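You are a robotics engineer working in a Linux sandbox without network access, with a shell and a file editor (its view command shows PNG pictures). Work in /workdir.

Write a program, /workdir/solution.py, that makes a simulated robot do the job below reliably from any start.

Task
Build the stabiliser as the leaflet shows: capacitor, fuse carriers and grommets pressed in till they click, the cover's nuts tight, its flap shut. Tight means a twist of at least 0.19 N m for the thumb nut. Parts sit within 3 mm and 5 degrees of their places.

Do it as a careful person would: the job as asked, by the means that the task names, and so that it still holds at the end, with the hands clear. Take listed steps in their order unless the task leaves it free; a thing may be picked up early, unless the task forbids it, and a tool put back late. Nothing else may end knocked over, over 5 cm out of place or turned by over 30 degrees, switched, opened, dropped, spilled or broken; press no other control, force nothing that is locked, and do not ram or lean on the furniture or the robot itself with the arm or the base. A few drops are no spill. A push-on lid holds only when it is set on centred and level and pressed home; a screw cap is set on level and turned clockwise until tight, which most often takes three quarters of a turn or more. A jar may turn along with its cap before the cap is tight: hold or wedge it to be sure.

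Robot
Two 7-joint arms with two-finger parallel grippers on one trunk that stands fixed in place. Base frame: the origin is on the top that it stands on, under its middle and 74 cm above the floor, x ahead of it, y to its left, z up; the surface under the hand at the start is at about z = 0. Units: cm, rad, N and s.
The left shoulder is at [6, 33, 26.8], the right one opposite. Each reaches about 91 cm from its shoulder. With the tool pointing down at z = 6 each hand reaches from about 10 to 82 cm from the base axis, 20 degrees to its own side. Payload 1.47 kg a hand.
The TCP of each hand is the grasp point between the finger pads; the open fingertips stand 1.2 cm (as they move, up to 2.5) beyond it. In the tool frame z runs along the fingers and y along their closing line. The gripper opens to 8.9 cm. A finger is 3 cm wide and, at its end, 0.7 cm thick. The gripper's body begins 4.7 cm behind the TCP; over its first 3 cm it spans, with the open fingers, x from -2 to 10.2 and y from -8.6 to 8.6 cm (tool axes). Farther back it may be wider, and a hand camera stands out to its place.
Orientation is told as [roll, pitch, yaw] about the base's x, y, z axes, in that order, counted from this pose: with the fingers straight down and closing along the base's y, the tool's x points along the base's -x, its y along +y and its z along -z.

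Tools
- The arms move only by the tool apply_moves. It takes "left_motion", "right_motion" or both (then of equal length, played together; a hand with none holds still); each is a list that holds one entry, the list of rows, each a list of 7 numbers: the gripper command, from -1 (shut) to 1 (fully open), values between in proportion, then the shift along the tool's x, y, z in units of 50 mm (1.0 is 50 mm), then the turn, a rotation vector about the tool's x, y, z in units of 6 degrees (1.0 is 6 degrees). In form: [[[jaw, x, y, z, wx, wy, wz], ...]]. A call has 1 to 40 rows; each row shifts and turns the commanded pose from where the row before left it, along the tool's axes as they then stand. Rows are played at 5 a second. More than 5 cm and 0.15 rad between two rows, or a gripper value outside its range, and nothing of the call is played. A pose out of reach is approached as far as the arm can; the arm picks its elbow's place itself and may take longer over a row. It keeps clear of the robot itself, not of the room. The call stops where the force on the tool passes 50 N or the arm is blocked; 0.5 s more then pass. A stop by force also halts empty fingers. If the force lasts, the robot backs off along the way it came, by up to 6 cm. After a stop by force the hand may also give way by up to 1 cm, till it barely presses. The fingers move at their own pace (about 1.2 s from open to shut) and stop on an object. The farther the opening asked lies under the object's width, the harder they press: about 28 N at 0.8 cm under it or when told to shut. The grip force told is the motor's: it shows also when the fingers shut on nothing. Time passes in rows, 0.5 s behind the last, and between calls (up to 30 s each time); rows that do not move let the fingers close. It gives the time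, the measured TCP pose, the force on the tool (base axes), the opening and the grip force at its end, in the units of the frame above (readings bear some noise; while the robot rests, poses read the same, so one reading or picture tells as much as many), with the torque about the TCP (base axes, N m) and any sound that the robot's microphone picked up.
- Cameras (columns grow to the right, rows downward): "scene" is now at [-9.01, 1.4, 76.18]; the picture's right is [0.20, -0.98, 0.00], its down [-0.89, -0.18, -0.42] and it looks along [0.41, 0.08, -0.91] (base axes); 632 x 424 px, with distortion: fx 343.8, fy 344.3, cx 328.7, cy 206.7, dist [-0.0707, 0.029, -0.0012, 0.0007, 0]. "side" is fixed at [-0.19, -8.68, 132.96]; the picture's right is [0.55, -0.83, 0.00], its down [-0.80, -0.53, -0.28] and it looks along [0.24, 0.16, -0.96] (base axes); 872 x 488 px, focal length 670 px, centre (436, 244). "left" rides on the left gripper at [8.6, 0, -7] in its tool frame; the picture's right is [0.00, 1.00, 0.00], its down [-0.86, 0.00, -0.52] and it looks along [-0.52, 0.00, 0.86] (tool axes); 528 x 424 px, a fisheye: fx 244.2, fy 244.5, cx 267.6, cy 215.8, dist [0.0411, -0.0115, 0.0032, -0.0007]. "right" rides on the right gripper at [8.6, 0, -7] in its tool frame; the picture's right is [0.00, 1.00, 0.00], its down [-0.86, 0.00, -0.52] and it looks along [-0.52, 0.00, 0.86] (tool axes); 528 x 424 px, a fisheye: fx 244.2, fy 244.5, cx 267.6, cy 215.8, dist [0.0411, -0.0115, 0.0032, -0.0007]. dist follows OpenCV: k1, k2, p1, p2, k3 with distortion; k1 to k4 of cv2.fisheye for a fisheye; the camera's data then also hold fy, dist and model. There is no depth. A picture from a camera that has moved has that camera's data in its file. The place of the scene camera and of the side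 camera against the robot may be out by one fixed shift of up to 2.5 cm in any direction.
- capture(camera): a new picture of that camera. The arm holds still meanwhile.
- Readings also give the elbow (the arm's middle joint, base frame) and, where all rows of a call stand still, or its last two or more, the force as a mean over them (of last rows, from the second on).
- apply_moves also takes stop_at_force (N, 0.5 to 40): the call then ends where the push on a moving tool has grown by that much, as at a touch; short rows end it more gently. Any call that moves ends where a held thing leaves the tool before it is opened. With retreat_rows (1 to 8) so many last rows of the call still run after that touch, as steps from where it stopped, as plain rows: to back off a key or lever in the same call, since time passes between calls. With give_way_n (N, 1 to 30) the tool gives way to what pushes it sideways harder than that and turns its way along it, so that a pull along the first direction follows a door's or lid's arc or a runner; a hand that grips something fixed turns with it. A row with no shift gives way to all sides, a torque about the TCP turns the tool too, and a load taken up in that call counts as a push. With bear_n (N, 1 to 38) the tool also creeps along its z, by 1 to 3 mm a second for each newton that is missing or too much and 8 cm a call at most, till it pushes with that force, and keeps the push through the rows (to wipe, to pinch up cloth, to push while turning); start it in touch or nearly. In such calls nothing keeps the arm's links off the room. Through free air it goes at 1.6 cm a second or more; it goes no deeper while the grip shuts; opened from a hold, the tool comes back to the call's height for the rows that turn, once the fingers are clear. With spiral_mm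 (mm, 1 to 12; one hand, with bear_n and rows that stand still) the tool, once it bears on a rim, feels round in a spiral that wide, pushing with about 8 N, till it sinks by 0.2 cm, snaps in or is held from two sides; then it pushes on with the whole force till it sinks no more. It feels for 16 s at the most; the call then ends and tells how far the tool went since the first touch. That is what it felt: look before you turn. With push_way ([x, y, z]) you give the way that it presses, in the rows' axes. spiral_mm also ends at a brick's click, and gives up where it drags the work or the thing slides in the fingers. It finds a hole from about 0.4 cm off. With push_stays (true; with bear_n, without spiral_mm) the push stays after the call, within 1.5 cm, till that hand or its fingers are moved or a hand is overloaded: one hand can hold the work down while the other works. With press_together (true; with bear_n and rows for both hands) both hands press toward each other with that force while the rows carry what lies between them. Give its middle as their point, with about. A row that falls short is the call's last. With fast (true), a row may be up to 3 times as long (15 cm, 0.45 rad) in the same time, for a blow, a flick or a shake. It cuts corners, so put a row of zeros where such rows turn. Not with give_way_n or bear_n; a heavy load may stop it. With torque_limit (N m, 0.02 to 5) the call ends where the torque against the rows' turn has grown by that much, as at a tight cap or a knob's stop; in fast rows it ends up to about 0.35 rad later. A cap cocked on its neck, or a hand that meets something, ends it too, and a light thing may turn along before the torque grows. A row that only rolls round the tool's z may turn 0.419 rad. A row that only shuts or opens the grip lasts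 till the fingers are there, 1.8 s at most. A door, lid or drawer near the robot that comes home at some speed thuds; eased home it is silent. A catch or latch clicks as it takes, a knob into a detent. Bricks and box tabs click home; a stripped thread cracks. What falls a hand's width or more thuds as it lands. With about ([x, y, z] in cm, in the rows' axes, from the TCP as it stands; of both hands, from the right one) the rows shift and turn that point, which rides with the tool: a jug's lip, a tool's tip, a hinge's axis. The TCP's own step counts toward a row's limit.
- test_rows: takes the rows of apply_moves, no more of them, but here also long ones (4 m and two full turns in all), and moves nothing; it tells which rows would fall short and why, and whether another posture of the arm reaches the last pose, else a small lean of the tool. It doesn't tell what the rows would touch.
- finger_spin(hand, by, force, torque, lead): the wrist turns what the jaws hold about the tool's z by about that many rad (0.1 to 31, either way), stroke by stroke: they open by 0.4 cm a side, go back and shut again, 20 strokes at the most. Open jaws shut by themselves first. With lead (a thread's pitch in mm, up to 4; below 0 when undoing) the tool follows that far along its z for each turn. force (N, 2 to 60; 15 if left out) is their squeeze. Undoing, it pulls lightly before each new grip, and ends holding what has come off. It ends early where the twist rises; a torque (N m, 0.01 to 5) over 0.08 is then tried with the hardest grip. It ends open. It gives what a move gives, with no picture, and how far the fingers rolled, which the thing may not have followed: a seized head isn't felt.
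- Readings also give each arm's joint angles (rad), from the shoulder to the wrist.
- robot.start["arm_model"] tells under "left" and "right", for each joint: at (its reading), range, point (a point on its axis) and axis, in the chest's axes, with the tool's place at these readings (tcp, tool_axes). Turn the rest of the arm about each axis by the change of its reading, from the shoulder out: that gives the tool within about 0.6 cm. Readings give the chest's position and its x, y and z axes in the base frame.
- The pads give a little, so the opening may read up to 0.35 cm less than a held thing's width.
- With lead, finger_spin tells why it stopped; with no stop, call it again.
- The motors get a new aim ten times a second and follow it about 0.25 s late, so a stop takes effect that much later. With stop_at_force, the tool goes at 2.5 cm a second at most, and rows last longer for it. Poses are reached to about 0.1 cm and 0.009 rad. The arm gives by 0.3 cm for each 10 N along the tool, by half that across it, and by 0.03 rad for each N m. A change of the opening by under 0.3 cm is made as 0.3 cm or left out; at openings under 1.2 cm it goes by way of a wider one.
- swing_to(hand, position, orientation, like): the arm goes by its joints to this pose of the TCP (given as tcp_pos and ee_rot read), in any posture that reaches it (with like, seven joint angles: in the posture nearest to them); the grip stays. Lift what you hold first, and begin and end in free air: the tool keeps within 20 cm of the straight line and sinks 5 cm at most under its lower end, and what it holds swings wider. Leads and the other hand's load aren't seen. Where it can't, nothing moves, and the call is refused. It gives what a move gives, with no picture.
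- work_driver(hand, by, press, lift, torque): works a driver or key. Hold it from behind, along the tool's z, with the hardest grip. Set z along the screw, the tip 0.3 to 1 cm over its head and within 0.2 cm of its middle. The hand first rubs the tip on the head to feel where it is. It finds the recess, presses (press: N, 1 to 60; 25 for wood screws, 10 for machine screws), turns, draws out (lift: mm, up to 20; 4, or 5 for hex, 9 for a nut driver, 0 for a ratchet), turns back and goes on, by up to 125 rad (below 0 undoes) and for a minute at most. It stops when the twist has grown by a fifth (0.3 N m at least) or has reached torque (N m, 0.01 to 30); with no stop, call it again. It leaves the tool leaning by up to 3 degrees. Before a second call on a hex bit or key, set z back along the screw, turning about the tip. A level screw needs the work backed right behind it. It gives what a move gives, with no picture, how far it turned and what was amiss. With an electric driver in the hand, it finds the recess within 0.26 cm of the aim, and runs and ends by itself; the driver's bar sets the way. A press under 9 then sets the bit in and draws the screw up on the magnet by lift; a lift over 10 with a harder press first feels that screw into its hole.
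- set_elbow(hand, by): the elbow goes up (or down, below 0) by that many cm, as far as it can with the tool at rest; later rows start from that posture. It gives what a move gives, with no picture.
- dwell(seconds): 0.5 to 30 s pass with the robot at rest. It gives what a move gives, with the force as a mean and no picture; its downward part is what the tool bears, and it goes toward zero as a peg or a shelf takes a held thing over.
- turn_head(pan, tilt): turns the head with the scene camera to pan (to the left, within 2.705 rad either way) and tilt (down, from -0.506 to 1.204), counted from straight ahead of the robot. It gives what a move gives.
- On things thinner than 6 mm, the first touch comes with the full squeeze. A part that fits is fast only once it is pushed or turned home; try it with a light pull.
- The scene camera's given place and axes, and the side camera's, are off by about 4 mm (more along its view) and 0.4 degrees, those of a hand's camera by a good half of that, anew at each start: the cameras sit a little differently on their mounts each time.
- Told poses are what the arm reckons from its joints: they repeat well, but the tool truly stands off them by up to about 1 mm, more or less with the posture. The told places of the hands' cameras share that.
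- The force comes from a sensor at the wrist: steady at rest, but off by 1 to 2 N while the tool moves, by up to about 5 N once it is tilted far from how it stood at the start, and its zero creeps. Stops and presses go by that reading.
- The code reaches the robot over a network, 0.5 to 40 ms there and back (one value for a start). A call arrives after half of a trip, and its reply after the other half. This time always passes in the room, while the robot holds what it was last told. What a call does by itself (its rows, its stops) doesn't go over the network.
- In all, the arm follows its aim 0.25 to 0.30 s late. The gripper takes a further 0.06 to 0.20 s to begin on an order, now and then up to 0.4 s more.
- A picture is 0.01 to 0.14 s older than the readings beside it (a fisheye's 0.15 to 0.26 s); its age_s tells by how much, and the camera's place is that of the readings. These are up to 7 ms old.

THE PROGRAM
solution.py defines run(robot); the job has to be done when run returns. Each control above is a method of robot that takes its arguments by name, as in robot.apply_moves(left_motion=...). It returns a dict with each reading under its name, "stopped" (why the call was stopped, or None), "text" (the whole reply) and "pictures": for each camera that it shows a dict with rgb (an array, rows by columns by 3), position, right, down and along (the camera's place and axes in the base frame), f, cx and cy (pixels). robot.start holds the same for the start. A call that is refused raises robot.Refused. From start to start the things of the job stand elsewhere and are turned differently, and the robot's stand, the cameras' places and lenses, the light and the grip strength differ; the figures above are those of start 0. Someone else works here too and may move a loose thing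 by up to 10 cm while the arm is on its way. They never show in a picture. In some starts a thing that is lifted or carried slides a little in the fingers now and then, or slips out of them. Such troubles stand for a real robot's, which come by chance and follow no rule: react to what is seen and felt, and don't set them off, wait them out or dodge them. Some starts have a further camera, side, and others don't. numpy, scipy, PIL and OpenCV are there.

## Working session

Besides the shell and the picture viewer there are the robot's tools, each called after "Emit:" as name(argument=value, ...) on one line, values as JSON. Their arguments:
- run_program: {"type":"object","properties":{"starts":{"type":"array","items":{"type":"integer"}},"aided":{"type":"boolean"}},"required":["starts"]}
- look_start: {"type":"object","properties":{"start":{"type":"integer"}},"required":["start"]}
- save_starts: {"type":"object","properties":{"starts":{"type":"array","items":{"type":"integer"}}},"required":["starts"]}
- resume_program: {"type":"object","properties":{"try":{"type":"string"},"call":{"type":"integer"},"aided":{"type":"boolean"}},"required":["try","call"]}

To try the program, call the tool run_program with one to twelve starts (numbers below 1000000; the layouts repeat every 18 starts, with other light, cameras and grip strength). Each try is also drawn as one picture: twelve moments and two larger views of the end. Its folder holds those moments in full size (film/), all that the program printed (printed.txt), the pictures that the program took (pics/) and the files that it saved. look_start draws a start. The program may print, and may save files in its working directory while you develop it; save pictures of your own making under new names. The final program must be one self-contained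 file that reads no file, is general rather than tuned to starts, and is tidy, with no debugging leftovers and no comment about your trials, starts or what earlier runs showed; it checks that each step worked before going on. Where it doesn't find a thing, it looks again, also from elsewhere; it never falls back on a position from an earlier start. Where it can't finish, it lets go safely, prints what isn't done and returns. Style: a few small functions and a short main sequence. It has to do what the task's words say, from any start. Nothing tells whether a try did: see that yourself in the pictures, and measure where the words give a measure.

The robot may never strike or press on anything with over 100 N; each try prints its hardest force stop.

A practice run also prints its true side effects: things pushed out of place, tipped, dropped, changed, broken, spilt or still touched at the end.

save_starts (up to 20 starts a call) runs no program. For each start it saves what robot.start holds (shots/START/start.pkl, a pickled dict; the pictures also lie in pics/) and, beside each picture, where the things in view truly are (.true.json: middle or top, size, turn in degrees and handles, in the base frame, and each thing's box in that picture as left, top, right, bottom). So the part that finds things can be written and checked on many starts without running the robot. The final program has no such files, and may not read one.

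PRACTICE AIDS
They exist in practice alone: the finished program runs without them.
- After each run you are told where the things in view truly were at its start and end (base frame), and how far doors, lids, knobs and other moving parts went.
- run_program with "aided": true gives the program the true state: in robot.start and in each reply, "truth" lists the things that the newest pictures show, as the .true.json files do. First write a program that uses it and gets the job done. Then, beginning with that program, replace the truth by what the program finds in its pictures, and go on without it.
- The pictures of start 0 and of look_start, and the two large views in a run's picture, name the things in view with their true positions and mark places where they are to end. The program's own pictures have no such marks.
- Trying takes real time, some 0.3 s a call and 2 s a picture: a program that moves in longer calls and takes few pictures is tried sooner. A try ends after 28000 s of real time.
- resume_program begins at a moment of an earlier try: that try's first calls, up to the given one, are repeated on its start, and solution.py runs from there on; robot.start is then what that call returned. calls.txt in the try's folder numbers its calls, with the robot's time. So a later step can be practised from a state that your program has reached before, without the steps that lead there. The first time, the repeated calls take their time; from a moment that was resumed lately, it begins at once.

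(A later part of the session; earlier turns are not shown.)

```bash
cd /workdir && grep -nE "refine.*carrier|choose|OFFER|TROUBLE|STEP" runs/036_start3008/log.txt | sed -n '/call 255/,/call 410/p' | cut -c1-250 | head -24; sed -n 1,100p src/h_handle.py; grep -n "^capacitor\|^carrier\|^grommet\|^nut\|^cover\|^case" -A7 src/b_parts.py | cut -c1-200
```

```text
364:== STEP press_in fuse carrier call 255 cpu 71
383:  refine [0.0s] fuse carrier c=[41.02 21.16  2.23] yaw=101.9 up=[-0.   -0.03  1.  ] share=0.74 moved=[-0.07  0.02  0.04] [-0.5 -0.4 -0.5] truth [41.0, 21.1, 2.4] yaw -78.0 tilt 5
384:  refine [0.0s] fuse carrier c=[42.42 20.59  2.85] yaw=-2.3 up=[0.16 0.84 0.51] share=0.28 moved=[ 0.02  0.07 -0.16] [-3.1 -0.1 -1.4] truth [41.0, 21.1, 2.4] yaw -78.0 tilt 5
385:  refine [0.0s] fuse carrier c=[40.96 21.16  3.33] yaw=-78.2 up=[ 0.   -0.03 -1.  ] share=0.47 moved=[-0.05 -0.05  0.09] [ 0.3 -2.1  0.9] truth [41.0, 21.1, 2.4] yaw -78.0 tilt 5
386:  refine [0.0s] fuse carrier c=[41.05 21.66  2.68] yaw=-46.3 up=[-0.97  0.17  0.19] share=0.34 moved=[-0.28  0.22 -0.44] [ 1.1 -4.7  5.5] truth [41.0, 21.1, 2.4] yaw -78.0 tilt 5
387:  choose [0.6s] 1.4 right w4.6 lean20 cam-0.3 ; 1.5 right w4.6 lean20 cam0.3 ; 1.5 left w4.6 lean20 cam-0.3 ; 2.0 left w4.6 lean35 cam0.6 
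396:  refine [0.0s] fuse carrier c=[41.07 21.09  2.3 ] yaw=102.0 up=[-0.05 -0.01  1.  ] share=0.61 moved=[ 0.05 -0.08  0.08] [-3.1  0.9  0.1] truth [41.0, 21.1, 2.4] yaw -78.0 tilt 5
406:  refine [0.0s] fuse carrier c=[26.53 -7.29 13.19] yaw=-35.7 up=[0.   0.01 1.  ] share=0.62 moved=[-0.01  0.07  0.19] [ 0.1 -0.4  0.1] truth [26.5, -7.3, 13.2] yaw 145.0 tilt 2
419:  OFFER 1.15 b0.90 s0.92 s0.98 -
424:  refine [0.0s] fuse carrier c=[26.58 -7.34 13.11] yaw=-35.9 up=[-0.    0.01  1.  ] share=0.56 moved=[ 0.04  0.05 -0.08] [ 0.1 -0.3  0.1] truth [26.6, -7.4, 12.9] yaw 142.0 tilt 5
437:  OFFER 1.26 b1.21 s1.12 s0.88 -
442:  refine [0.0s] fuse carrier c=[26.51 -7.41 13.13] yaw=-35.7 up=[-0.  0.  1.] share=0.55 moved=[ 0.01 -0.03 -0.03] [-0.1 -0.2  0.1] truth [26.6, -7.5, 13.0] yaw 145.0 tilt 8
455:  OFFER 1.31 b1.29 s0.85 s0.77 -
458:  TROUBLE Trouble the fuse carrier does not go in < ['offer', 'press_in', 'attempt']
460:  TROUBLE NoWay no arm can get there < ['first_of', 'carry', 'set_down']
518:  TROUBLE NoWay no arm can get there < ['first_of', 'approach', 'pick']
544:  refine [0.0s] fuse carrier c=[26.98 11.33  0.97] yaw=-3.4 up=[-1.  0. -0.] share=0.71 moved=[ 0.02  0.02 -0.  ] [-0.  -0.  -1.7] truth [26.8, 11.4, 1.0] yaw 15.0 tilt 90
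545:  choose [6.6s] 6.5 right w4.6 lean70 cam0.9 [15.32 15.55  0.97]; 6.6 right w4.6 lean70 cam-0.9 [15.32 15.55  0.97]; 6.6 right w4.6 lean90 cam-1.0 [28.55 25.68  0.97]; 6.7 right w4.6 lean90 cam1.0 [28.55 25.68  0.97]
551:  refine [0.1s] fuse carrier c=[26.95 11.34  0.97] yaw=-4.5 up=[-1.  0. -0.] share=0.65 moved=[-0.03  0.    0.  ] [-0.  -0.  -0.2] truth [26.8, 11.4, 1.0] yaw 15.0 tilt 90
571:  refine [0.1s] fuse carrier c=[29.02 23.92  0.97] yaw=28.8 up=[-1.  0. -0.] share=0.56 moved=[-0.08  0.   -0.  ] [ 0.  -0.  -1.8] truth [29.0, 23.9, 1.0] yaw -75.0 tilt 90
572:  choose [1.4s] 3.0 right w4.6 lean35 cam-0.6 ; 3.5 left w4.6 lean35 cam-0.6 
577:  refine [0.0s] fuse carrier c=[29.04 23.92  0.97] yaw=30.2 up=[-1.  0. -0.] share=0.58 moved=[ 0.02 -0.   -0.  ] [ 0.  -0.   0.2] truth [29.0, 23.9, 1.0] yaw -75.0 tilt 90
587:  refine [0.0s] fuse carrier c=[26.05 -7.3  13.11] yaw=149.3 up=[ 0.   -0.01  1.  ] share=0.82 moved=[-0.    0.03  0.05] [ 0.4 -0.2  0.1] truth [26.1, -7.3, 13.1] yaw 149.0 tilt 1
594:  OFFER 0.59 +
# ---------------------------------------------------------------------------- picking and placing

RISE, PLAY = 7, 1.0
# How far a fit may move a part that is held: if it slides in the fingers, it slides down.
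SAG = np.array([0.03, 0.03, 0.4, 0.005, 0.005, 0.005])


def access(arm, tools, opening):
    """Costs and postures for coming straight down to these poses of the tool."""
    cost, joints = np.full(len(tools), np.inf), np.zeros((len(tools), 7))
    balls, gaps = gripper(opening).balls(), np.where((tools[:, 2, 2] < -0.45) & (abs(tools[:, 2, 1]) < 0.3), 3.0, -1)
    for z in (0, 1.5, 4):
        gaps[gaps > 0] = np.minimum(gaps[gaps > 0], arm.room.gap(place(shift(z=z) @ tools[gaps > 0], balls[:, :3]), balls[:, 3]))
    free = gaps > 0
    if free.any():
        joints[free], cost[free] = arm.postures(shift(z=RISE) @ tools[free], tools[free])
    return cost + 3 * np.maximum(0.6 - gaps, 0) + 2 * (1 + tools[:, 2, 2]), joints


def holding_costs(arms, kind, poses):
    """The cost of holding a part at each of the poses, by arm and by way of holding it."""
    return np.array([[access(arm, chain(poses, kind.turns, grip), width + PLAY)[0].reshape(len(poses), -1).min(1)
                      for width, grip in kind.holds] for arm in arms])


def free_patches(room, kind):
    """Up to three places on the table with room for a part and the fingers, not too near to the robot."""
    patches = FLOOR[40:96:8, 112:212:8].reshape(-1, 3)
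    busy = room.height > 0
    busy |= room.unit.kind.solid.distance(place(inv(room.unit.pose), FLOOR + [0, 0, 0.1])) < 1
    space = ndimage.distance_transform_edt(~busy)[40:96:8, 112:212:8].ravel() * CELL
    cramp = np.maximum(26 - np.min([norm(patches[:, :2] - solid.centre[:2], axis=1) for solid in room.fixtures], 0), 0)
    merit, chosen = np.minimum(space, kind.size + 8) - 0.05 * norm(patches - MIDDLE, axis=1) - 0.4 * cramp, []
    for k in np.argsort(-merit):
        if not chosen or space[k] > kind.size + 1 and all(norm(patches[k] - other) > 10 for other in chosen):
            chosen.append(patches[k])
    return shift(*np.transpose(chosen[:3]))


def seating_costs(arms, kind, seat):
    return holding_costs(arms, kind, seat[None]) + np.array([kind.fit_cost(grip) for _, grip in kind.holds])[:, None]


def stopovers(arms, part, seat):
    """Poses on the table in which to grip a part anew: by turns as it lies now and in its stands.

    Returns them with the costs of holding it there and of getting it from there to its seat."""
    kind, seating = part.kind, seating_costs(arms, part.kind, seat)
    if np.isinf(seating.min()):
        raise Trouble(f"there is no room to put in the {kind.name}")
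    balls = kind.solid.balls()
    lowered = shift(*-part.centre[:2], (balls[:, 3] - place(part.pose, balls[:, :3])[:, 2]).max()) @ part.pose
    poses = chain(free_patches(arms[0].room, kind), around(8), [lowered, *kind.stands])
    staging = holding_costs(arms, kind, poses)
    onward = (staging + seating).min((0, 1))
    for _ in range(2):
        onward = np.minimum(onward, (staging + (staging + onward).min(2, keepdims=True)).min((0, 1)) + 2)
    return poses, staging, onward


def choose(arms, part, seat):
    """The ways to hold a part, cheapest first, each with where to set it down if it cannot go straight to its seat."""
    kind = part.kind
    picking = holding_costs(arms, kind, part.pose[None])
    total, targets = picking + seating_costs(arms, kind, seat), [None]
    if total.min() > 9:
        poses, staging, onward = stopovers(arms, part, seat)
        total, targets = np.concatenate([total, picking + staging + onward + 2], 2), targets + list(poses)
    ranked = sorted(np.ndindex(total.shape[:2]), key=lambda index: total[index].min())
    return [(total[a, k].min(), arms[a], kind.holds[k], targets[total[a, k].argmin()]) for a, k in ranked[:4] if np.isfinite(total[a, k].min())]


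def snatches(arms, part, seat):
    """Ways to get any hold on a part in a tight spot, just to lay it where it is easier to grip.

    The pads have to cover its centre, unless it has long flat sides, and must not close on anything in the case."""
    unit, balls, ways = arms[0].room.unit, part.kind.solid.balls(), []
    points = place(part.pose, balls[:, :3]) - part.centre
    depth, least = (balls[:, 3] - points[:, 2]).max(), -0.7 if part.kind is carrier else 0.15
    poses, _, onward = stopovers(arms, part, seat)
    poses, onward = poses[::len(part.kind.stands) + 1], onward[::len(part.kind.stands) + 1]
    targets = poses[onward <= onward.min() + 4]
    leans = np.array([0, -20, 20, -33, 33, -45, 45])
    slant = np.sin(np.radians(leans))
    tips = chain(shift(z=np.linspace(0.35 - depth, depth - 0.7, 3)), shift([0, -0.6, 0.6, -1.1, 1.1, -1.6, 1.6]),
                 shift(-0.8 * slant, 0, 1.5 * abs(slant)) @ turn("y", leans))
    for heading, arm in itertools.product(around(24), arms):
        width = 2 * (abs(points @ heading[:3, 1]) + balls[:, 3]).max()
        if width < OPEN - 2 * PLAY:
            tools = chain(shift(*part.centre) @ heading, tips, DOWN @ shift(z=-fingertip(width)))
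            inside = place(inv(tools), [part.centre])[:, 0]
            bites = np.array([1.5 - abs(inside[:, 0]), fingertip(width) - inside[:, 2]])
            cost = access(arm, tools, width + PLAY)[0] + np.where(bites > least, 2 * np.maximum(0.8 - bites, 0), np.inf).sum(0)
            pads = gripper(width - 0.6).balls()
            for k in np.flatnonzero(np.isfinite(cost)):
                if (unit.kind.solid.distance(place(inv(unit.pose) @ tools[k], pads[:, :3])) - pads[:, 3]).min() < -0.1:
                    cost[k] = np.inf
            ways.append((cost.min() + width, arm, (width, inv(part.pose) @ tools[cost.argmin()]), targets))
    return sorted(ways, key=lambda way: way[0])[:10]

78:case = Kind("case", CASE, [("blue", 3)], holds=[hold for x, y in ((2, 4.9), (-4, 4.9), (-2, -4.9))
79-                                               for hold in grips(0.2, (0, 0, 4.8), (25, 0, 5), (-25, 0, 5), frame=shift(x, y))])
80:cover = Kind("cover", COVER, [("white", 1.5)], entry=(1.55, 1.1, 4),
81-             holds=grips(1.08, (0, 0, 2.6), (20, -0.3, 2.5), (-20, 0.3, 2.5), (-33, 0.5, 2.6), (-45, 0.7, 2.7), frame=shift(0.8) @ ACROSS))
82:capacitor = Kind("capacitor", CAPACITOR, [("steel", 4.5), ("navy", 2.2)], [("y", 90)], chain(around(24), [shift(), shift(z=4.5) @ DOWN]),
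83-                 grips(2.76, (0, 0, 2.8), (20, -0.2, 2.8), (45, 0, 2.6)), entry=(1.47, 0.7, 5))
84:carrier = Kind("fuse carrier", CARRIER, [("brown", 1.6)], [("y", 90), ("y", 180), ("x", 90)], around(2),
85-               grips(4.6, (0, 0, 1.5), (20, 0, 1.9), (35, 0.4, 2.1), (45, 0.3, 2.35), (57, 0.1, 2.3), (70, -0.2, 2.3), (90, -0.7, 2.3),
86-                     (110, -0.2, 2.3), (123, 0.1, 2.3), (130, 0.25, 2.15), (180, 0, 3.1))
87-               + grips(2, (0, 0, 1.5), (45, 0.3, 2.3), (135, 0.3, 2.25), frame=ACROSS)
88-               + grips(3.47, (0, 0, -0.7), (45, 0.3, 0.3), frame=shift(z=1.735) @ turn("y", 90) @ ACROSS), [90], entry=(1.1, 0.3, 8))
89:grommet = Kind("grommet", GROMMET, [("black", 1.4)], [("x", 90)], around(2),
90-               grips(1.27, (0, 0, 0.7), (20, -0.1, 0.9), (33, -0.1, 1.1), (45, 0.1, 1.3))
91-               + grips(2.4, (0, 0, 0.7), (25, 0, 0.9), (45, 0.6, 1.3), frame=ACROSS), lean=33, entry=(3.3, 1.3, 5))
92:nut = Kind("thumb nut", NUT, [("brass", 1.1)], [("y", 90), ("y", 180)], around(12),
93-           grips(2.48, (0, 0, 0.3), (15, -0.3, 0.65), (30, -0.6, 1), (45, -0.6, 1.3), (85, -0.6, 1.7), (120, -0.8, -0.05)),
94-           [0, 25, 100], lean=0, entry=(1.27, 0.4, 3))
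```

```bash
cd /workdir
cat src/a_shapes.py; sed -n 95,140p src/b_parts.py | head -5; sed -n 40,77p src/b_parts.py; cat dev/fake.py | head -70
```

```text
"""Builds the voltage stabiliser of the leaflet.

The hand cameras map the table and find each part by matching a small solid model to their
pictures. A part is then picked up, checked in the fingers and put in its place; one that lies
the wrong way up is first stood up on a free patch of table. Lengths are in cm, poses are 4 x 4
matrices, and most functions take whole stacks of poses at once.
"""
import contextlib
import functools
import itertools

import cv2
import numpy as np
from scipy import ndimage
from scipy.sparse.csgraph import dijkstra
from scipy.spatial import cKDTree
from scipy.spatial.transform import Rotation


class Trouble(Exception):
    """A step did not go as planned."""


class NoWay(Trouble):
    """An arm cannot get to a pose."""


class Stuck(Exception):
    """The job cannot be finished."""


# ---------------------------------------------------------------------------- poses

inv = np.linalg.inv
norm = np.linalg.norm
DOWN = np.diag([-1.0, 1, -1, 1])
CUBE = np.array(list(itertools.product((-1, 1), repeat=3)))


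def shift(x=0, y=0, z=0):
    offset = np.stack(np.broadcast_arrays(x, y, z), -1)
    pose = np.tile(np.eye(4), offset.shape[:-1] + (1, 1))
    pose[..., :3, 3] = offset
    return pose


def turn(axis, degrees):
    return nudge(np.radians(degrees)[..., None] * np.eye(6)[3 + "xyz".index(axis)])


def nudge(step):
    """The pose of a shift and a rotation vector, six numbers in all."""
    step = np.asarray(step, float)
    pose = shift(step[..., 0], step[..., 1], step[..., 2])
    pose[..., :3, :3] = Rotation.from_rotvec(step[..., 3:].reshape(-1, 3)).as_matrix().reshape(step.shape[:-1] + (3, 3))
    return pose


def step_of(pose):
    """The reverse of nudge."""
    spin = Rotation.from_matrix(pose[..., :3, :3].reshape(-1, 3, 3)).as_rotvec()
    return np.concatenate([pose[..., :3, 3], spin.reshape(pose.shape[:-2] + (3,))], -1)


def chain(*stacks):
    """Every product of one pose from each stack."""
    result = np.eye(4)[None]
    for stack in stacks:
        result = (result[:, None] @ np.reshape(stack, (-1, 4, 4))).reshape(-1, 4, 4)
    return result


def place(pose, points):
    return np.asarray(points, float) @ np.swapaxes(pose[..., :3, :3], -1, -2) + pose[..., None, :3, 3]


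def origin(pose):
    return pose[..., :3, 3]


def around(count):
    return turn("z", np.arange(count) * 360 / count)


# ---------------------------------------------------------------------------- shapes

def box(colour, x, y, z):
    return colour, *zip(x, y, z), False


def disc(colour, x, y, radius, z):
    return colour, (x - radius, y - radius, z[0]), (x + radius, y + radius, z[1]), True


def span(middle, half):
    return middle - half, middle + half


class Solid:
    """A shape made of boxes and upright cylinders. Of two colours named, the first is for faces that look up."""

    def __init__(self, *pieces):
        self.pieces = pieces
        colours, low, high, is_round = zip(*pieces)
        self.paints = np.array([name for colour in colours for name in (colour.split()[0], colour.split()[-1])] + ["shade"])
        low, high = np.minimum(low, high), np.maximum(low, high)
        self.middle, self.half, self.round = (high + low) / 2, (high - low) / 2, np.array(is_round)
        self.corners = np.array(list(itertools.product(*zip(low.min(0), high.max(0)))))
        self.centre = self.corners.mean(0)

    def distance(self, points):
        """How far the points are outside the shape."""
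        offset = abs(points[..., None, :] - self.middle)
        out = offset - self.half
        radial = norm(offset[..., :2], axis=-1, keepdims=True) - self.half[:, :1]
        out[..., :2] = np.where(self.round[:, None], radial * [1, 0] - [0, 99], out[..., :2])
        return (norm(np.maximum(out, 0), axis=-1) + np.minimum(out.max(-1), 0)).min(-1)

    def cast(self, poses, eye, rays):
        """How far each ray from the eye goes, and which paint it meets: see paints."""
        eye = place(inv(poses), [eye]).astype(np.float32)
        rays = (rays @ poses[..., :3, :3]).astype(np.float32) + 1e-9
        ways = np.moveaxis(rays, -1, 0).copy()
        depth, piece = np.full(ways.shape[1:], 1e4, np.float32), np.full(ways.shape[1:], -1)
        for k, (middle, half) in enumerate(zip(np.float32(self.middle), np.float32(self.half))):
            offset = np.moveaxis(middle - eye, -1, 0)
            along, reach = offset / ways, (half / abs(ways.T)).T
            if self.round[k]:
                square = (ways[:2] ** 2).sum(0)
                along[:2] = (offset * ways)[:2].sum(0) / square
                chord = along[0] ** 2 + (half[0] ** 2 - (offset[:2] ** 2).sum(0)) / square
                reach[:2] = np.sign(chord) * np.sqrt(abs(chord))
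            near, far = (along - reach).max(0), (along + reach).min(0)
            hit = (near < far) & (near < depth) & (near > 0)
            depth[hit], piece[hit] = near[hit], k
        normal = (eye + depth[..., None] * rays - self.middle[piece]) / self.half[piece]
        flat = abs(normal) >= abs(normal).max(-1, keepdims=True)
        flat[..., :2] |= self.round[piece][..., None] & (abs(normal[..., 2:]) < 0.99)
        flat[..., 2] &= ~flat[..., 0]
        upward = (normal * flat * poses[..., None, 2, :3]).sum(-1) > 0.5
        return depth, np.where(piece < 0, -1, 2 * piece + ~upward)

    def support(self, centres, radii):
        """How far each set of balls has to rise to rest on the shape."""
        aside = norm(np.maximum(abs(centres[..., None, :2] - self.middle[:, :2]) - self.half[:, :2], 0), axis=-1) + 0.2
        tops = np.where(aside < radii[:, None], (self.middle + self.half)[:, 2] + np.sqrt(abs(radii[:, None] ** 2 - aside ** 2)), 0)
        return (np.maximum(tops.max(-1), radii) - centres[..., 2]).max(-1)

    def edges(self, spacing):
        """Short strokes along all edges, as their two ends."""
        lines = []
        for middle, half, is_round in zip(self.middle, self.half, self.round):
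            rim = around(24)[:, :3, 0] if is_round else np.array([[1, 1, 0], [-1, 1, 0], [-1, -1, 0], [1, -1, 0]])
            top, foot = middle + half * (rim + [0, 0, 1]), middle + half * (rim - [0, 0, 1])
            lines += zip(top, np.roll(top, 1, 0))
            lines += [*zip(foot, np.roll(foot, 1, 0)), *zip(top, foot)] if half[2] > 0.03 or is_round else []
        stops = [np.linspace(a, b, int(norm(a - b) / spacing) + 2) for a, b in lines if norm(a - b) > 0.05]
        return np.vstack([points[:-1] for points in stops]), np.vstack([points[1:] for points in stops])

    def balls(self, least=0.0):
        """Balls (x, y, z, radius) that fill the shape."""
        rows = []
        for middle, half in zip(self.middle, self.half):
            radius = max(half.min(), least)
            room = np.maximum(half - radius, 0)
            steps = [np.linspace(-r, r, int(np.ceil(1.3 * r / radius)) + 1) for r in room]
            rows += [[*(middle + offset), radius] for offset in itertools.product(*steps)]
        return np.array(rows)


def fingertip(opening):
    """How far the fingers reach beyond the TCP."""
    return np.sqrt(5.8 ** 2 - (opening / 2 - 0.8) ** 2) - 3.3


def gripper(opening):
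    tip, pad = fingertip(opening), opening / 2
    fingers = [box("black", span(0, x), (side * (pad + near), side * (pad + far)), (tip - back, tip - front))
               for side in (-1, 1)
               for x, near, far, front, back in ((1.5, 0, 0.7, 0, 0.8), (1.5, 0, 1.25, 0.8, 4),
                                                 (1, 0.2, 3, 4, 6.4), (1, 1.3, 4.7, 6, 8.6))]
    return Solid(*fingers,
                 box("white", span(0, 3), span(0, 5.8), (-11, -4.4)), box("white", span(0, 4.3), span(0, 5.5), (-17, -9)),
                 box("white", (-6.6, -2.6), span(0, 2.6), (-13.6, -7.1)),
                 box("black", (6.8, 11.2), span(0, 2.2), (-10.2, -5.8)), box("black", (3, 8.5), span(0, 1.9), (-13.3, -8.5)))
class Kind:
    """A kind of thing: its shape, its telling colours with their heights, and how it may lie and be held.

    Its turns leave it as it is. Its entry is how far it stays above its seat if it misses, how much deeper it surely
    goes if not, and the force to feel that with."""

    def __init__(self, name, solid, signs, lying=(), turns=around(1), holds=(), stands=(0,), lean=45, entry=None):
        self.name, self.solid, self.signs, self.turns, self.holds = name, solid, signs, turns, holds
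        self.lean, self.entry, self.size = lean, entry, norm(solid.corners[0] - solid.centre)
        self.rough = Solid(*[piece for piece, half in zip(solid.pieces, np.sort(solid.half)) if half[1] * half[2] > 0.004 * self.size ** 2])
        self.strokes = [shape.edges(0.1 * self.size ** 0.6) for shape in (solid, self.rough)]
        self.rests, self.stands = self.on_table([("y", 0), *lying]), self.on_table([("y", angle) for angle in stands])

    def on_table(self, ways):
        centred = np.array([turn(*way) for way in ways]) @ shift(*-self.solid.centre)
        return shift(z=-place(centred, self.solid.corners)[..., 2].min(1)) @ centred

    def fit_cost(self, grip):
        return 0 if -grip[2, 2] > np.cos(np.radians(self.lean + 1)) else np.inf

    def joined(self, part, seat):
        """This kind with a part in it."""
        pieces = [(colour if part is cover else "any", low + origin(seat), high + origin(seat), is_round)
                  for colour, low, high, is_round in part.solid.pieces]
        signs, holds = ([("white", 6.8)], [(width, seat @ grip) for width, grip in part.holds]) if part is cover else (self.signs, self.holds)
        return Kind(self.name, Solid(*self.solid.pieces, *pieces), signs, holds=holds)


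class Thing:
    def __init__(self, kind, pose, raised=False):
        self.kind, self.pose, self.raised = kind, pose, raised

    @property
    def centre(self):
        return place(self.pose, [self.kind.solid.centre])[0]


ACROSS = turn("z", 90)
import sys,pickle; sys.path[:0]=['/workdir','/workdir/dev','/workdir/tools']
from prog import *
from montage import montage
np.set_printoptions(precision=2,suppress=True,linewidth=170)
class Fake:
    class Refused(Exception): pass
    def __init__(s,n): s.start=pickle.load(open(f'/workdir/shots/{n}/start.pkl','rb'))
def setup(n):
    r=Fake(n); room=Room(); L,R=Arm(r,'left',room),Arm(r,'right',room); L.other,R.other=R,L
    return r,room,L,R
def teleport(*arms):
    def travel(s,goal,joints):
        route=s.route(joints); print('  travel',s.side,origin(goal),joints,'vias',len(route)-1); s.joints=joints; s.pose=goal; s.parked=False
    Arm.travel=travel
import glob,json
def dataset(d,n0=0,n1=1e9):
    L=pickle.load(open(d+'/log.pkl','rb')); views=[]
    files=[f for f in sorted(glob.glob(d+'/pics/*.png'),key=lambda f:int(f.split('/')[-1].split('_')[0])) if f.endswith(('left.png','right.png')) and '/000_' not in f]
    for e,f in zip(L['log'],files[max(len(files)-len(L['log']),0):]):
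        if not n0<=e.get('n',0)<=n1: continue
        p=json.load(open(f[:-4]+'.json')); p['rgb']=cv2.imread(f)[:,:,::-1].copy()
        v=View(p,e['tool'],e['opening']); v.__dict__.update(e); v.old=int(d.split('/')[-1][:3]<='023'); views.append(v)
    return views,L
def gam(im,g=.65): return (255*(np.clip(im,0,255)/255.)**g).astype(np.uint8)[:,:,::-1].copy()
def hmap(h,s=3,top=12):
    im=cv2.applyColorMap((np.clip(h/top,0,1)*255).astype(np.uint8),cv2.COLORMAP_TURBO)[::-1,::-1]; return cv2.resize(im,None,fx=s,fy=s,interpolation=0)
KIND={'stabiliser case':'case','painted cover':'cover','capacitor':'capacitor','fuse carrier':'carrier','cable grommet':'grommet','thumb nut':'nut'}
KIND={k:globals()[v] for k,v in KIND.items()}
def datasets(pat="01[23]*"):
    for d in sorted(glob.glob("/workdir/runs/"+pat)):
        try: views,L=dataset(d)
        except FileNotFoundError: continue
        yield d.split('/')[-1],views,L
def overlay(kind,pose,v,r=None,s=300,reach=2):
    c=place(pose,[kind.solid.centre])[0]; p=v.project(c); R=int((r or kind.size*1.25)*244/norm(origin(v.pose)-c))
    p=np.round(p); im=cv2.resize(gam(cv2.getRectSubPix(v.rgb,(2*R+1,2*R+1),tuple(map(float,p)))),(s,s),interpolation=cv2.INTER_CUBIC); k=s/(2*R+1)
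    pts,ac,tg=trace(kind,pose,v,reach); px=v.project(place(pose,pts))
    for a,b in zip(px,tg):
        cv2.circle(im,tuple(np.round(((a-p+R+.5)*k-.5)*16).astype(int)),16,(0,0,255) if norm(a-b)>1 else (255,0,255),-1,cv2.LINE_AA,4)
    return im
def sheet(ims,n,f='v/m.png'):
    ims=list(ims)+[ims[0]*0]*(-len(ims)%n); cv2.imwrite('/workdir/'+f,np.vstack([np.hstack(ims[i:i+n]) for i in range(0,len(ims),n)]))
def label(im,t): cv2.putText(im,t,(3,14),0,.45,(0,255,255),1,cv2.LINE_AA); return im
FLAT_=np.array([1,1,.01,.001,.001,.3]); MOUNT_=np.array([.2,.2,.3,.004,.004,.004])
def calibrated():
    f='/tmp/mounts.pkl'
    import os
    M=pickle.load(open(f,'rb')) if os.path.exists(f) else {}
    for d,views,L in datasets():
        sv=[v for v in views if v.tag=='survey']
        for side in('left','right'):
            if (d,side) not in M:
                sp=spots(case,sv,1)[0]
                vs=[v for v in views if v.tag=='stabiliser case' and v.side==side]
                pose=match(case,vs,sp)[0][2]; vs+=best_views(case,[v for v in sv if v.side==side],sp,2)
                pose=shift(*origin(pose)[:2])@turn('z',np.degrees(np.arctan2(pose[1,0],pose[0,0])))
                M[d,side]=refine(case,pose,vs,FLAT_,mount=MOUNT_,reaches=(8,6,3,2,2))[2]; pickle.dump(M,open(f,'wb'))
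        for v in views: v.pose=v.told@M[d,v.side]
        yield d,views,L
def closeviews(views,L,name):
    ts=[t for t in L['truth'] if t['name']==name]
    for t in ts:
        vs=[v for v in views if v.tag==name and min(ts,key=lambda u:norm(v.project(np.array(u['centre']))-v.centre-[0,-30])) is t]
        if vs: yield t,vs
def world(d,views):
    r,room,A,B=setup(int(d.split('start')[1])%18); arms=[A,B]
    sv=[v for v in views if v.tag=='survey']; room.find_walls(sv,.5)
    for arm in arms:
        places = shift(arm.points[0, 0] + np.array([[20], [28]]), arm.points[0, 1] * np.array([1, 1.25]), 50)
        joints, cost = arm.postures(chain(places, around(8), DOWN)); arm.home=arm.joints=joints[cost.argmin()]
```

```bash
cd /workdir && cat src/e_room.py; sed -n '/^class View/,/def rays/p' src/c_pictures.py | head -75; sed -n 70,140p dev/fake.py
```

```text
# ---------------------------------------------------------------------------- the room

CELL, MIDDLE = 0.5, np.array([30, 0, 0])
FLOOR = np.stack(np.meshgrid(np.arange(-3, 72, CELL), np.arange(-80, 80, CELL), [0.0], indexing="ij"), -1)[:, :, 0]
LEVELS = np.array([0.3, 1, 1.7, 2.5, 3.5, 4.7, 6, 7.5, 9, 12, 15, 18, 21, 24, 28])
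MAST = Solid(disc("black", 0, 0, 6, (0, 2)), box("black", (-4, 5), span(0, 4), (0, 12)),
             box("black", (-6, 3), span(0, 3), (0, 70)), box("black", (-16, 0), span(0, 9), (66, 90)))


def crease(views, along, across, axis):
    """The first place across at which a dark line runs over the green: the foot of a wall, or None."""
    grid = np.zeros((len(across), len(along), 3))
    grid[..., axis], grid[..., 1 - axis] = across[:, None], along
    dips = []
    for view in views:
        pixels = view.project(grid)
        light = np.where(view.read((view.colour[..., 1] > -0.12) & view.clear, pixels), view.read(view.colour[..., 0], pixels), np.nan)
        dips.append(np.roll(light, 5, 0) + np.roll(light, -5, 0) - 2 * light)
    dips = np.ma.masked_invalid(np.hstack(dips)[5:-5])
    depth = np.where(dips.count(1) > 20, np.ma.median(dips, 1).filled(0), 0)
    first = np.argmax(depth > 0.3)
    return across[5 + first + depth[first:first + 8].argmax()] if depth[first] > 0.3 else None


def footprint(solid, pose):
    """How far each cell of the floor is from lying under a shape, and the height of the shape."""
    near = norm(FLOOR - place(pose, [solid.centre]) * [1, 1, 0], axis=-1) < norm(solid.corners[0] - solid.centre) + 3
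    top, distance = min(place(pose, solid.corners)[:, 2].max(), 13), np.full(near.shape, np.inf)
    columns = FLOOR[near][:, None] + np.outer(np.arange(0.5, top, 0.5), [0, 0, 1])
    distance[near] = solid.distance(place(inv(pose), columns)).min(1)
    return distance, top


class Room:
    """What the arms have to keep clear of: walls, known things, and a height map of all the rest."""

    def __init__(self):
        self.right, self.back = -99.0, 99.0
        self.fixtures, self.unit, self.seated, self.heard = [MAST], None, {}, ""
        self.setbacks, self.random = 0, np.random.default_rng(0)
        self.redraw([])

    def whim(self):
        """A random cost that grows with the setbacks, so that a choice that failed is not simply repeated."""
        return self.random.random() * min(self.setbacks, 3) / 3

    def redraw(self, views):
        """Starts the height map afresh from these views."""
        self.views = views
        self.free = np.zeros(FLOOR.shape[:2] + LEVELS.shape, bool)
        self.carve(*views)

    def join(self, name, kind, seat):
        """Counts a seated part as part of the case. The cover leaves a new view of the table behind."""
        self.unit.kind = self.unit.kind.joined(kind, seat)
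        self.seated[name] = kind, seat
        if kind is cover:
            self.views = []

    def find_walls(self, views, doubt):
        right = crease(views, np.arange(-2, 65, 0.5), np.arange(-40, -100, -0.4), 1)
        back = crease(views, np.arange(-70, -25, 0.5), np.arange(55, 100, 0.4), 0)
        self.right = self.right if right is None else right + doubt
        self.back = self.back if back is None else back - doubt

    def carve(self, *views):
        """Frees the space through which the views see bare table."""
        for view in views:
            bare = ndimage.binary_erosion(view.green)
            for k, z in enumerate(LEVELS):
                self.free[..., k] |= view.read(bare, view.project(FLOOR + [0, 0, z]))
        self.index()

    def clear(self, solid, pose, margin):
        """Takes a thing of known shape out of the height map."""
        distance, top = footprint(solid, pose)
        self.free[ndimage.binary_fill_holes(distance < margin)] = True
        self.free[(distance < 4) & (self.height <= 2.5 * top)] |= LEVELS >= max(top - 1.5, 6)
        self.index()

    def mark(self, solid, pose):
        """Puts a thing of known shape into the height map."""
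        distance, top = footprint(solid, pose)
        self.free[distance < 0.3] &= LEVELS > top
        self.index()

    def index(self):
        """Works out the heights, without lone specks, and a tree of their surface."""
        self.height = ndimage.grey_opening(np.where(self.free.any(2), LEVELS[self.free.argmax(2)], LEVELS[-1]) * ~self.free[..., 0], 2)
        lower = ndimage.minimum_filter(self.height, 3)
        skin = [FLOOR[(self.height >= z) & (lower < z) | (self.height == z)] + [0, 0, z] for z in LEVELS]
        self.tree = cKDTree(np.vstack(skin + [[[0, 0, -9]]]))

    def wall_distance(self, centres):
        return np.minimum(centres[..., 1] - self.right, self.back - centres[..., 0])

    def give_way(self, centres, radii):
        """Takes the side wall to be nearer than thought if an arm was stopped close to it."""
        reach = (centres[:, 1] - radii).min()
        if reach < self.right + 5:
            self.right = max(self.right, reach) + 1.5

    def gap(self, centres, radii):
        """The least clearance of each set of balls, up to 3 cm."""
        near = np.minimum(np.minimum(centres[..., 2], self.wall_distance(centres)), radii + 3)
        low = centres[..., 2] - radii < LEVELS[-1] + 3
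        near[low] = np.minimum(near[low], self.tree.query(centres[low], distance_upper_bound=radii.max() + 3)[0])
        for solid, pose in [(solid, np.eye(4)) for solid in self.fixtures] + ([(self.unit.kind.solid, self.unit.pose)] if self.unit else []):
            local = place(inv(pose), centres)
            close = norm(np.maximum(abs(local - solid.centre) - solid.corners[-1] + solid.centre, 0), axis=-1) < near
            if close.any():
                near[close] = np.minimum(near[close], solid.distance(local[close]))
        return (near - radii).min(-1)

    def hides(self, point, eyes):
        """Whether something stands between a point and each of the eyes."""
        ways = (eyes - point) / norm(eyes - point, axis=1, keepdims=True)
        points = point + ways[:, None] * np.arange(1, 18, 0.5)[:, None]
        hidden = self.gap(points[:, 10:], np.array([0.5])) < 0
        if self.unit and not self.in_case(point):
            hidden |= self.unit.kind.solid.distance(place(inv(self.unit.pose), points[:, 4:])).min(1) < 1
        return hidden

    def in_case(self, point):
        """Whether a point is within the outline of the case."""
        return (abs(place(inv(self.unit.pose), [point])[0, :2]) < [10.9, 5.3]).all()
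class View:
    """A picture with its camera. Colours are told as logarithms, against the green of the table, and with how burnt out they are."""

    def __init__(self, picture, tool=None, opening=0.0, mount=np.eye(4)):
        self.told = shift(*picture["position"])
        axes = np.transpose([picture["right"], picture["down"], picture["along"]])
        self.told[:3, :3] = Rotation.from_matrix(axes).as_matrix()
        self.pose, self.tool = self.told @ mount, tool
        self.focus = np.array([picture["f"], picture.get("fy", picture["f"])])
        self.centre = np.array([picture["cx"], picture["cy"]])
        self.bend, self.fisheye = picture.get("dist", np.zeros(5)), picture.get("model") == "fisheye"
        self.rgb = np.asarray(picture["rgb"], np.float32)
        self.size = np.array(self.rgb.shape[1::-1])
        smooth = np.log(cv2.GaussianBlur(self.rgb, (0, 0), 0.8) + 8)
        self.clear = np.ones(self.rgb.shape[:2], bool)
        if tool is not None:
            column, row = np.meshgrid(*map(np.arange, self.size)) - self.centre[:, None, None]
            self.clear = (np.hypot(column, row) <= 265) & (row <= 138)
            self.blank(Solid(*gripper(opening).pieces[:8]), tool, [0.15, 0.03, 0.1])
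        self.table = self.table_colour(smooth[self.clear][::7])
        self.colour = np.float32(np.dstack([(smooth - self.table) @ TONES.T, np.clip(2 * smooth.mean(2) - 10.1, 0, 1)]))
        self.usual, self.depth = density(self.colour, "table") * (1 - self.colour[..., 3]), np.full(self.clear.shape, 1e4, np.float32)
        self.green = (abs(self.colour[..., 1]) < 0.06) & (abs(self.colour[..., 2]) < 0.08) & self.clear & (abs(self.colour[..., 0] + 0.1) < 0.7)

    def blank(self, solid, pose, margin=0.2):
        """Leaves out the pixels that a shape hides."""
        mask = self.clear.astype(np.uint8)
        for middle, half in zip(solid.middle, solid.half):
            outline = self.project(place(pose, middle + (half + margin) * CUBE))
            cv2.fillConvexPoly(mask, cv2.convexHull(outline.round().astype(np.int32)), 0)
        self.clear = mask > 0

    def expect(self, thing):
        """Takes a known thing, in place of the table, as the background against which others show. Returns the view."""
        rays, towards = self.rays(np.indices(self.size).T), thing.centre - origin(self.pose)
        near = norm(np.cross(rays, towards), axis=-1) < thing.kind.size
        (self.depth[near],), (paint,) = thing.kind.solid.cast(thing.pose[None], origin(self.pose), rays[near])
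        names = np.full(near.shape, "", object)
        names[near] = np.where(paint < 0, "", thing.kind.solid.paints[paint])
        for name in set(names[near]) - {""}:
            alike = (name, "black", "soot") if name in ("any", "shade") else (name,)
            self.usual[names == name] = np.max([density(self.colour[names == name], key) for key in alike], 0)
        return self

    def table_colour(self, pixels):
        tone = pixels @ TONES.T
        green = np.array([4.4, 0.16, 0.05])
        for width in (0.09, 0.06, 0.05, 0.05):
            pick = norm((tone - green)[:, 1:] * [1.7, 1], axis=1) < width
            green = np.median(tone[pick], 0) if pick.sum() > 100 else green
        return inv(TONES) @ green

    def project(self, points):
        """Pixels of points; what lies behind the camera goes far outside the picture."""
        local = (points - origin(self.pose)) @ self.pose[:3, :3]
        off_axis = np.hypot(local[..., 0], local[..., 1]) + 1e-9
        angle = np.arctan2(off_axis, local[..., 2])
        k, r = self.bend, angle if self.fisheye else np.tan(np.minimum(angle, 1.5))
        s = r * r
        r = r * (1 + s * (k[0] + s * (k[1] + s * (k[2] + s * k[3]))) if self.fisheye else 1 + s * (k[0] + s * k[1]))
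        return local[..., :2] * (np.where(angle < 1.2, r, 9) / off_axis)[..., None] * self.focus + self.centre

    def rays(self, pixels):
        joints, cost = arm.postures(chain(places, around(8), DOWN)); arm.home=arm.joints=joints[cost.argmin()]
    room.redraw(sv); room.carve(*views)
    sp=spots(case,sv,1)[0]; room.unit=Thing(case,refine(case,match(case,best_views(case,sv,sp),sp)[0][2],best_views(case,sv,sp),FLAT)[0]); room.clear(CASE,room.unit.pose,1.3)
    for s in room.fixtures: room.clear(s,np.eye(4),1)
    return room,arms,sv
def gname(h): return f"w{h[0]}l{np.degrees(np.arccos(-h[1][2,2])):.0f}{'u' if h[1][2,0]>.01 else 'd' if h[1][2,0]<-.01 else ''}"
def worst(room,tool,opening):
    b=gripper(opening).balls(); c=place(tool,b[:,:3]); g=np.array([room.gap(c[i:i+1],b[i:i+1,3]) for i in range(len(b))]); k=g.argmin()
    return f"{g[k]:.2f} ball {b[k]} at {c[k]} (case {place(inv(room.unit.pose),c[k:k+1])[0]})"
def explain(arms,kind,P,play=1.4,lim=-1.5):
    room=arms[0].room
    for w,g in kind.holds:
        Ts=chain(P,kind.turns,g); Ts=Ts[(Ts[:,2,2]<-.45)&(abs(Ts[:,2,1])<.3)]
        if not len(Ts): continue
        b=gripper(w+play).balls(); gp=np.min([room.gap(place(shift(z=z)@Ts,b[:,:3]),b[:,3]) for z in (0,1.5,4)],0); T=Ts[gp.argmax()]
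        if gp.max()>lim: print('  ',gname((w,g)),f'{gp.max():.2f}',worst(room,T,w+play).split('(')[0],[a.postures(shift(z=RISE)@T[None],T[None])[1] for a in arms])
def why(arm,T):
    st=T[None]; self=arm
    rate=Arm.rate; got=[]
    def r(s,j,re): got.append((j,re)); return rate(s,j,re)
    Arm.rate=r; arm.postures(st); Arm.rate=rate
    J,R=got[0]; seen=[]
    for j,re in zip(J,R):
        if not re or any(abs(j-k).max()<.3 for k in seen): continue
        seen.append(j); joints=j[None]
        balls = gripper(4.0).balls(1.5)
        body, tips = self.body(joints), place(self.frames(joints)[:, 7] @ self.tool, balls[:, :3])
        centres, radii = np.concatenate([body, tips], 1), np.r_[self.radii, balls[:, 3]]
        outer, inner = np.r_[self.link >= 6, np.ones(len(balls), bool)], self.link <= 2
        other, palm = self.other, gripper(OPEN).balls(3)
        theirs = np.vstack([other.body(other.home), place(other.frames(other.home)[7] @ other.tool, palm[:, :3])])
        gaps = [self.room.gap(body[:, ~inner], self.radii[~inner]), (self.room.wall_distance(body) - self.radii).min(1),
                between(centres, radii, theirs[None], np.r_[other.radii, palm[:, 3]] + 1),
                between(centres[:, outer], radii[outer], body[:, inner], self.radii[inner])]
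        print('   ',arm.side,j,f'slack {arm.slack(j):.2f} room/wall/other/self',np.ravel(gaps))
def runviews(d,n0=0,n1=1e9):
    views,L=dataset('/workdir/runs/'+d,n0,n1)
    return views,L
NAMED={k.name:k for k in (case,cover,capacitor,carrier,grommet,nut)}
def crop(v,c,r,s=250):
    p=v.project(np.array(c,float)); R=int(r*244/norm(origin(v.pose)-c)); return cv2.resize(gam(cv2.getRectSubPix(v.rgb,(2*R+1,2*R+1),tuple(map(float,np.round(p))))),(s,s),interpolation=cv2.INTER_CUBIC)
def full(n):
    kind=case
    seats=[a[1:] for a in PARTS.values()]
    for k,s in seats[:n]: kind=kind.joined(k,s)
    return kind
def unitkind(v):
    return next(k for k in FULL if len(k.solid.pieces)>=v.joined+getattr(v,'old',0))
FULL=[full(n) for n in range(9)]
def truepose(v,name='stabiliser case'):
    t=[t for t in v.truth if t['name']==name][0]; return shift(*t['centre'][:2])@turn('z',t['yaw'])
def rel(a,b):
    d=step_of(inv(a)@b); return np.r_[d[:3],np.degrees(d[3:])]
def parts(self,joints,hand=None):
    balls = self.hand() if hand is None else hand
    body, tips = self.body(joints), place(self.frames(joints)[:, 7] @ self.tool, balls[:, :3])
    centres, radii = np.concatenate([body, tips], 1), np.r_[self.radii, balls[:, 3]]
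    outer, inner = np.r_[self.link >= 6, np.ones(len(balls), bool)], self.link <= 2
    other, palm = self.other, gripper(OPEN).balls(3); posture=other.joints
    theirs = np.vstack([other.body(posture), place(other.frames(posture)[7] @ other.tool, palm[:, :3])])
    return dict(room=self.room.gap(body[:, ~inner], self.radii[~inner]),wall=(self.room.wall_distance(body) - self.radii).min(1),other=between(centres, radii, theirs[None], np.r_[other.radii, palm[:, 3]] + 1),
                self=between(centres[:, outer], radii[outer], body[:, inner], self.radii[inner]),hand=self.room.gap(tips, balls[:, 3]))
def noway(pat):
    a,goal,j=pickle.load(open(glob.glob('/workdir/runs/'+pat)[0],'rb')); a.room.index(); return a,goal,j
def scene(d,n0,n1):
    """room as of the views between two calls"""
    import re
    views,L=runviews(d,n0,n1); r,room,A,B=setup(int(d.split('start')[1])%18); arms=[A,B]
    room.right,room.back=[float(x) for x in re.findall(r'find_walls \S+ (\S+) (\S+)',open(f'/workdir/runs/{d}/log.txt').read())[-1]]
    for arm in arms:
        places = shift(arm.points[0, 0] + np.array([[20], [28]]), arm.points[0, 1] * np.array([1, 1.25]), 50)
```

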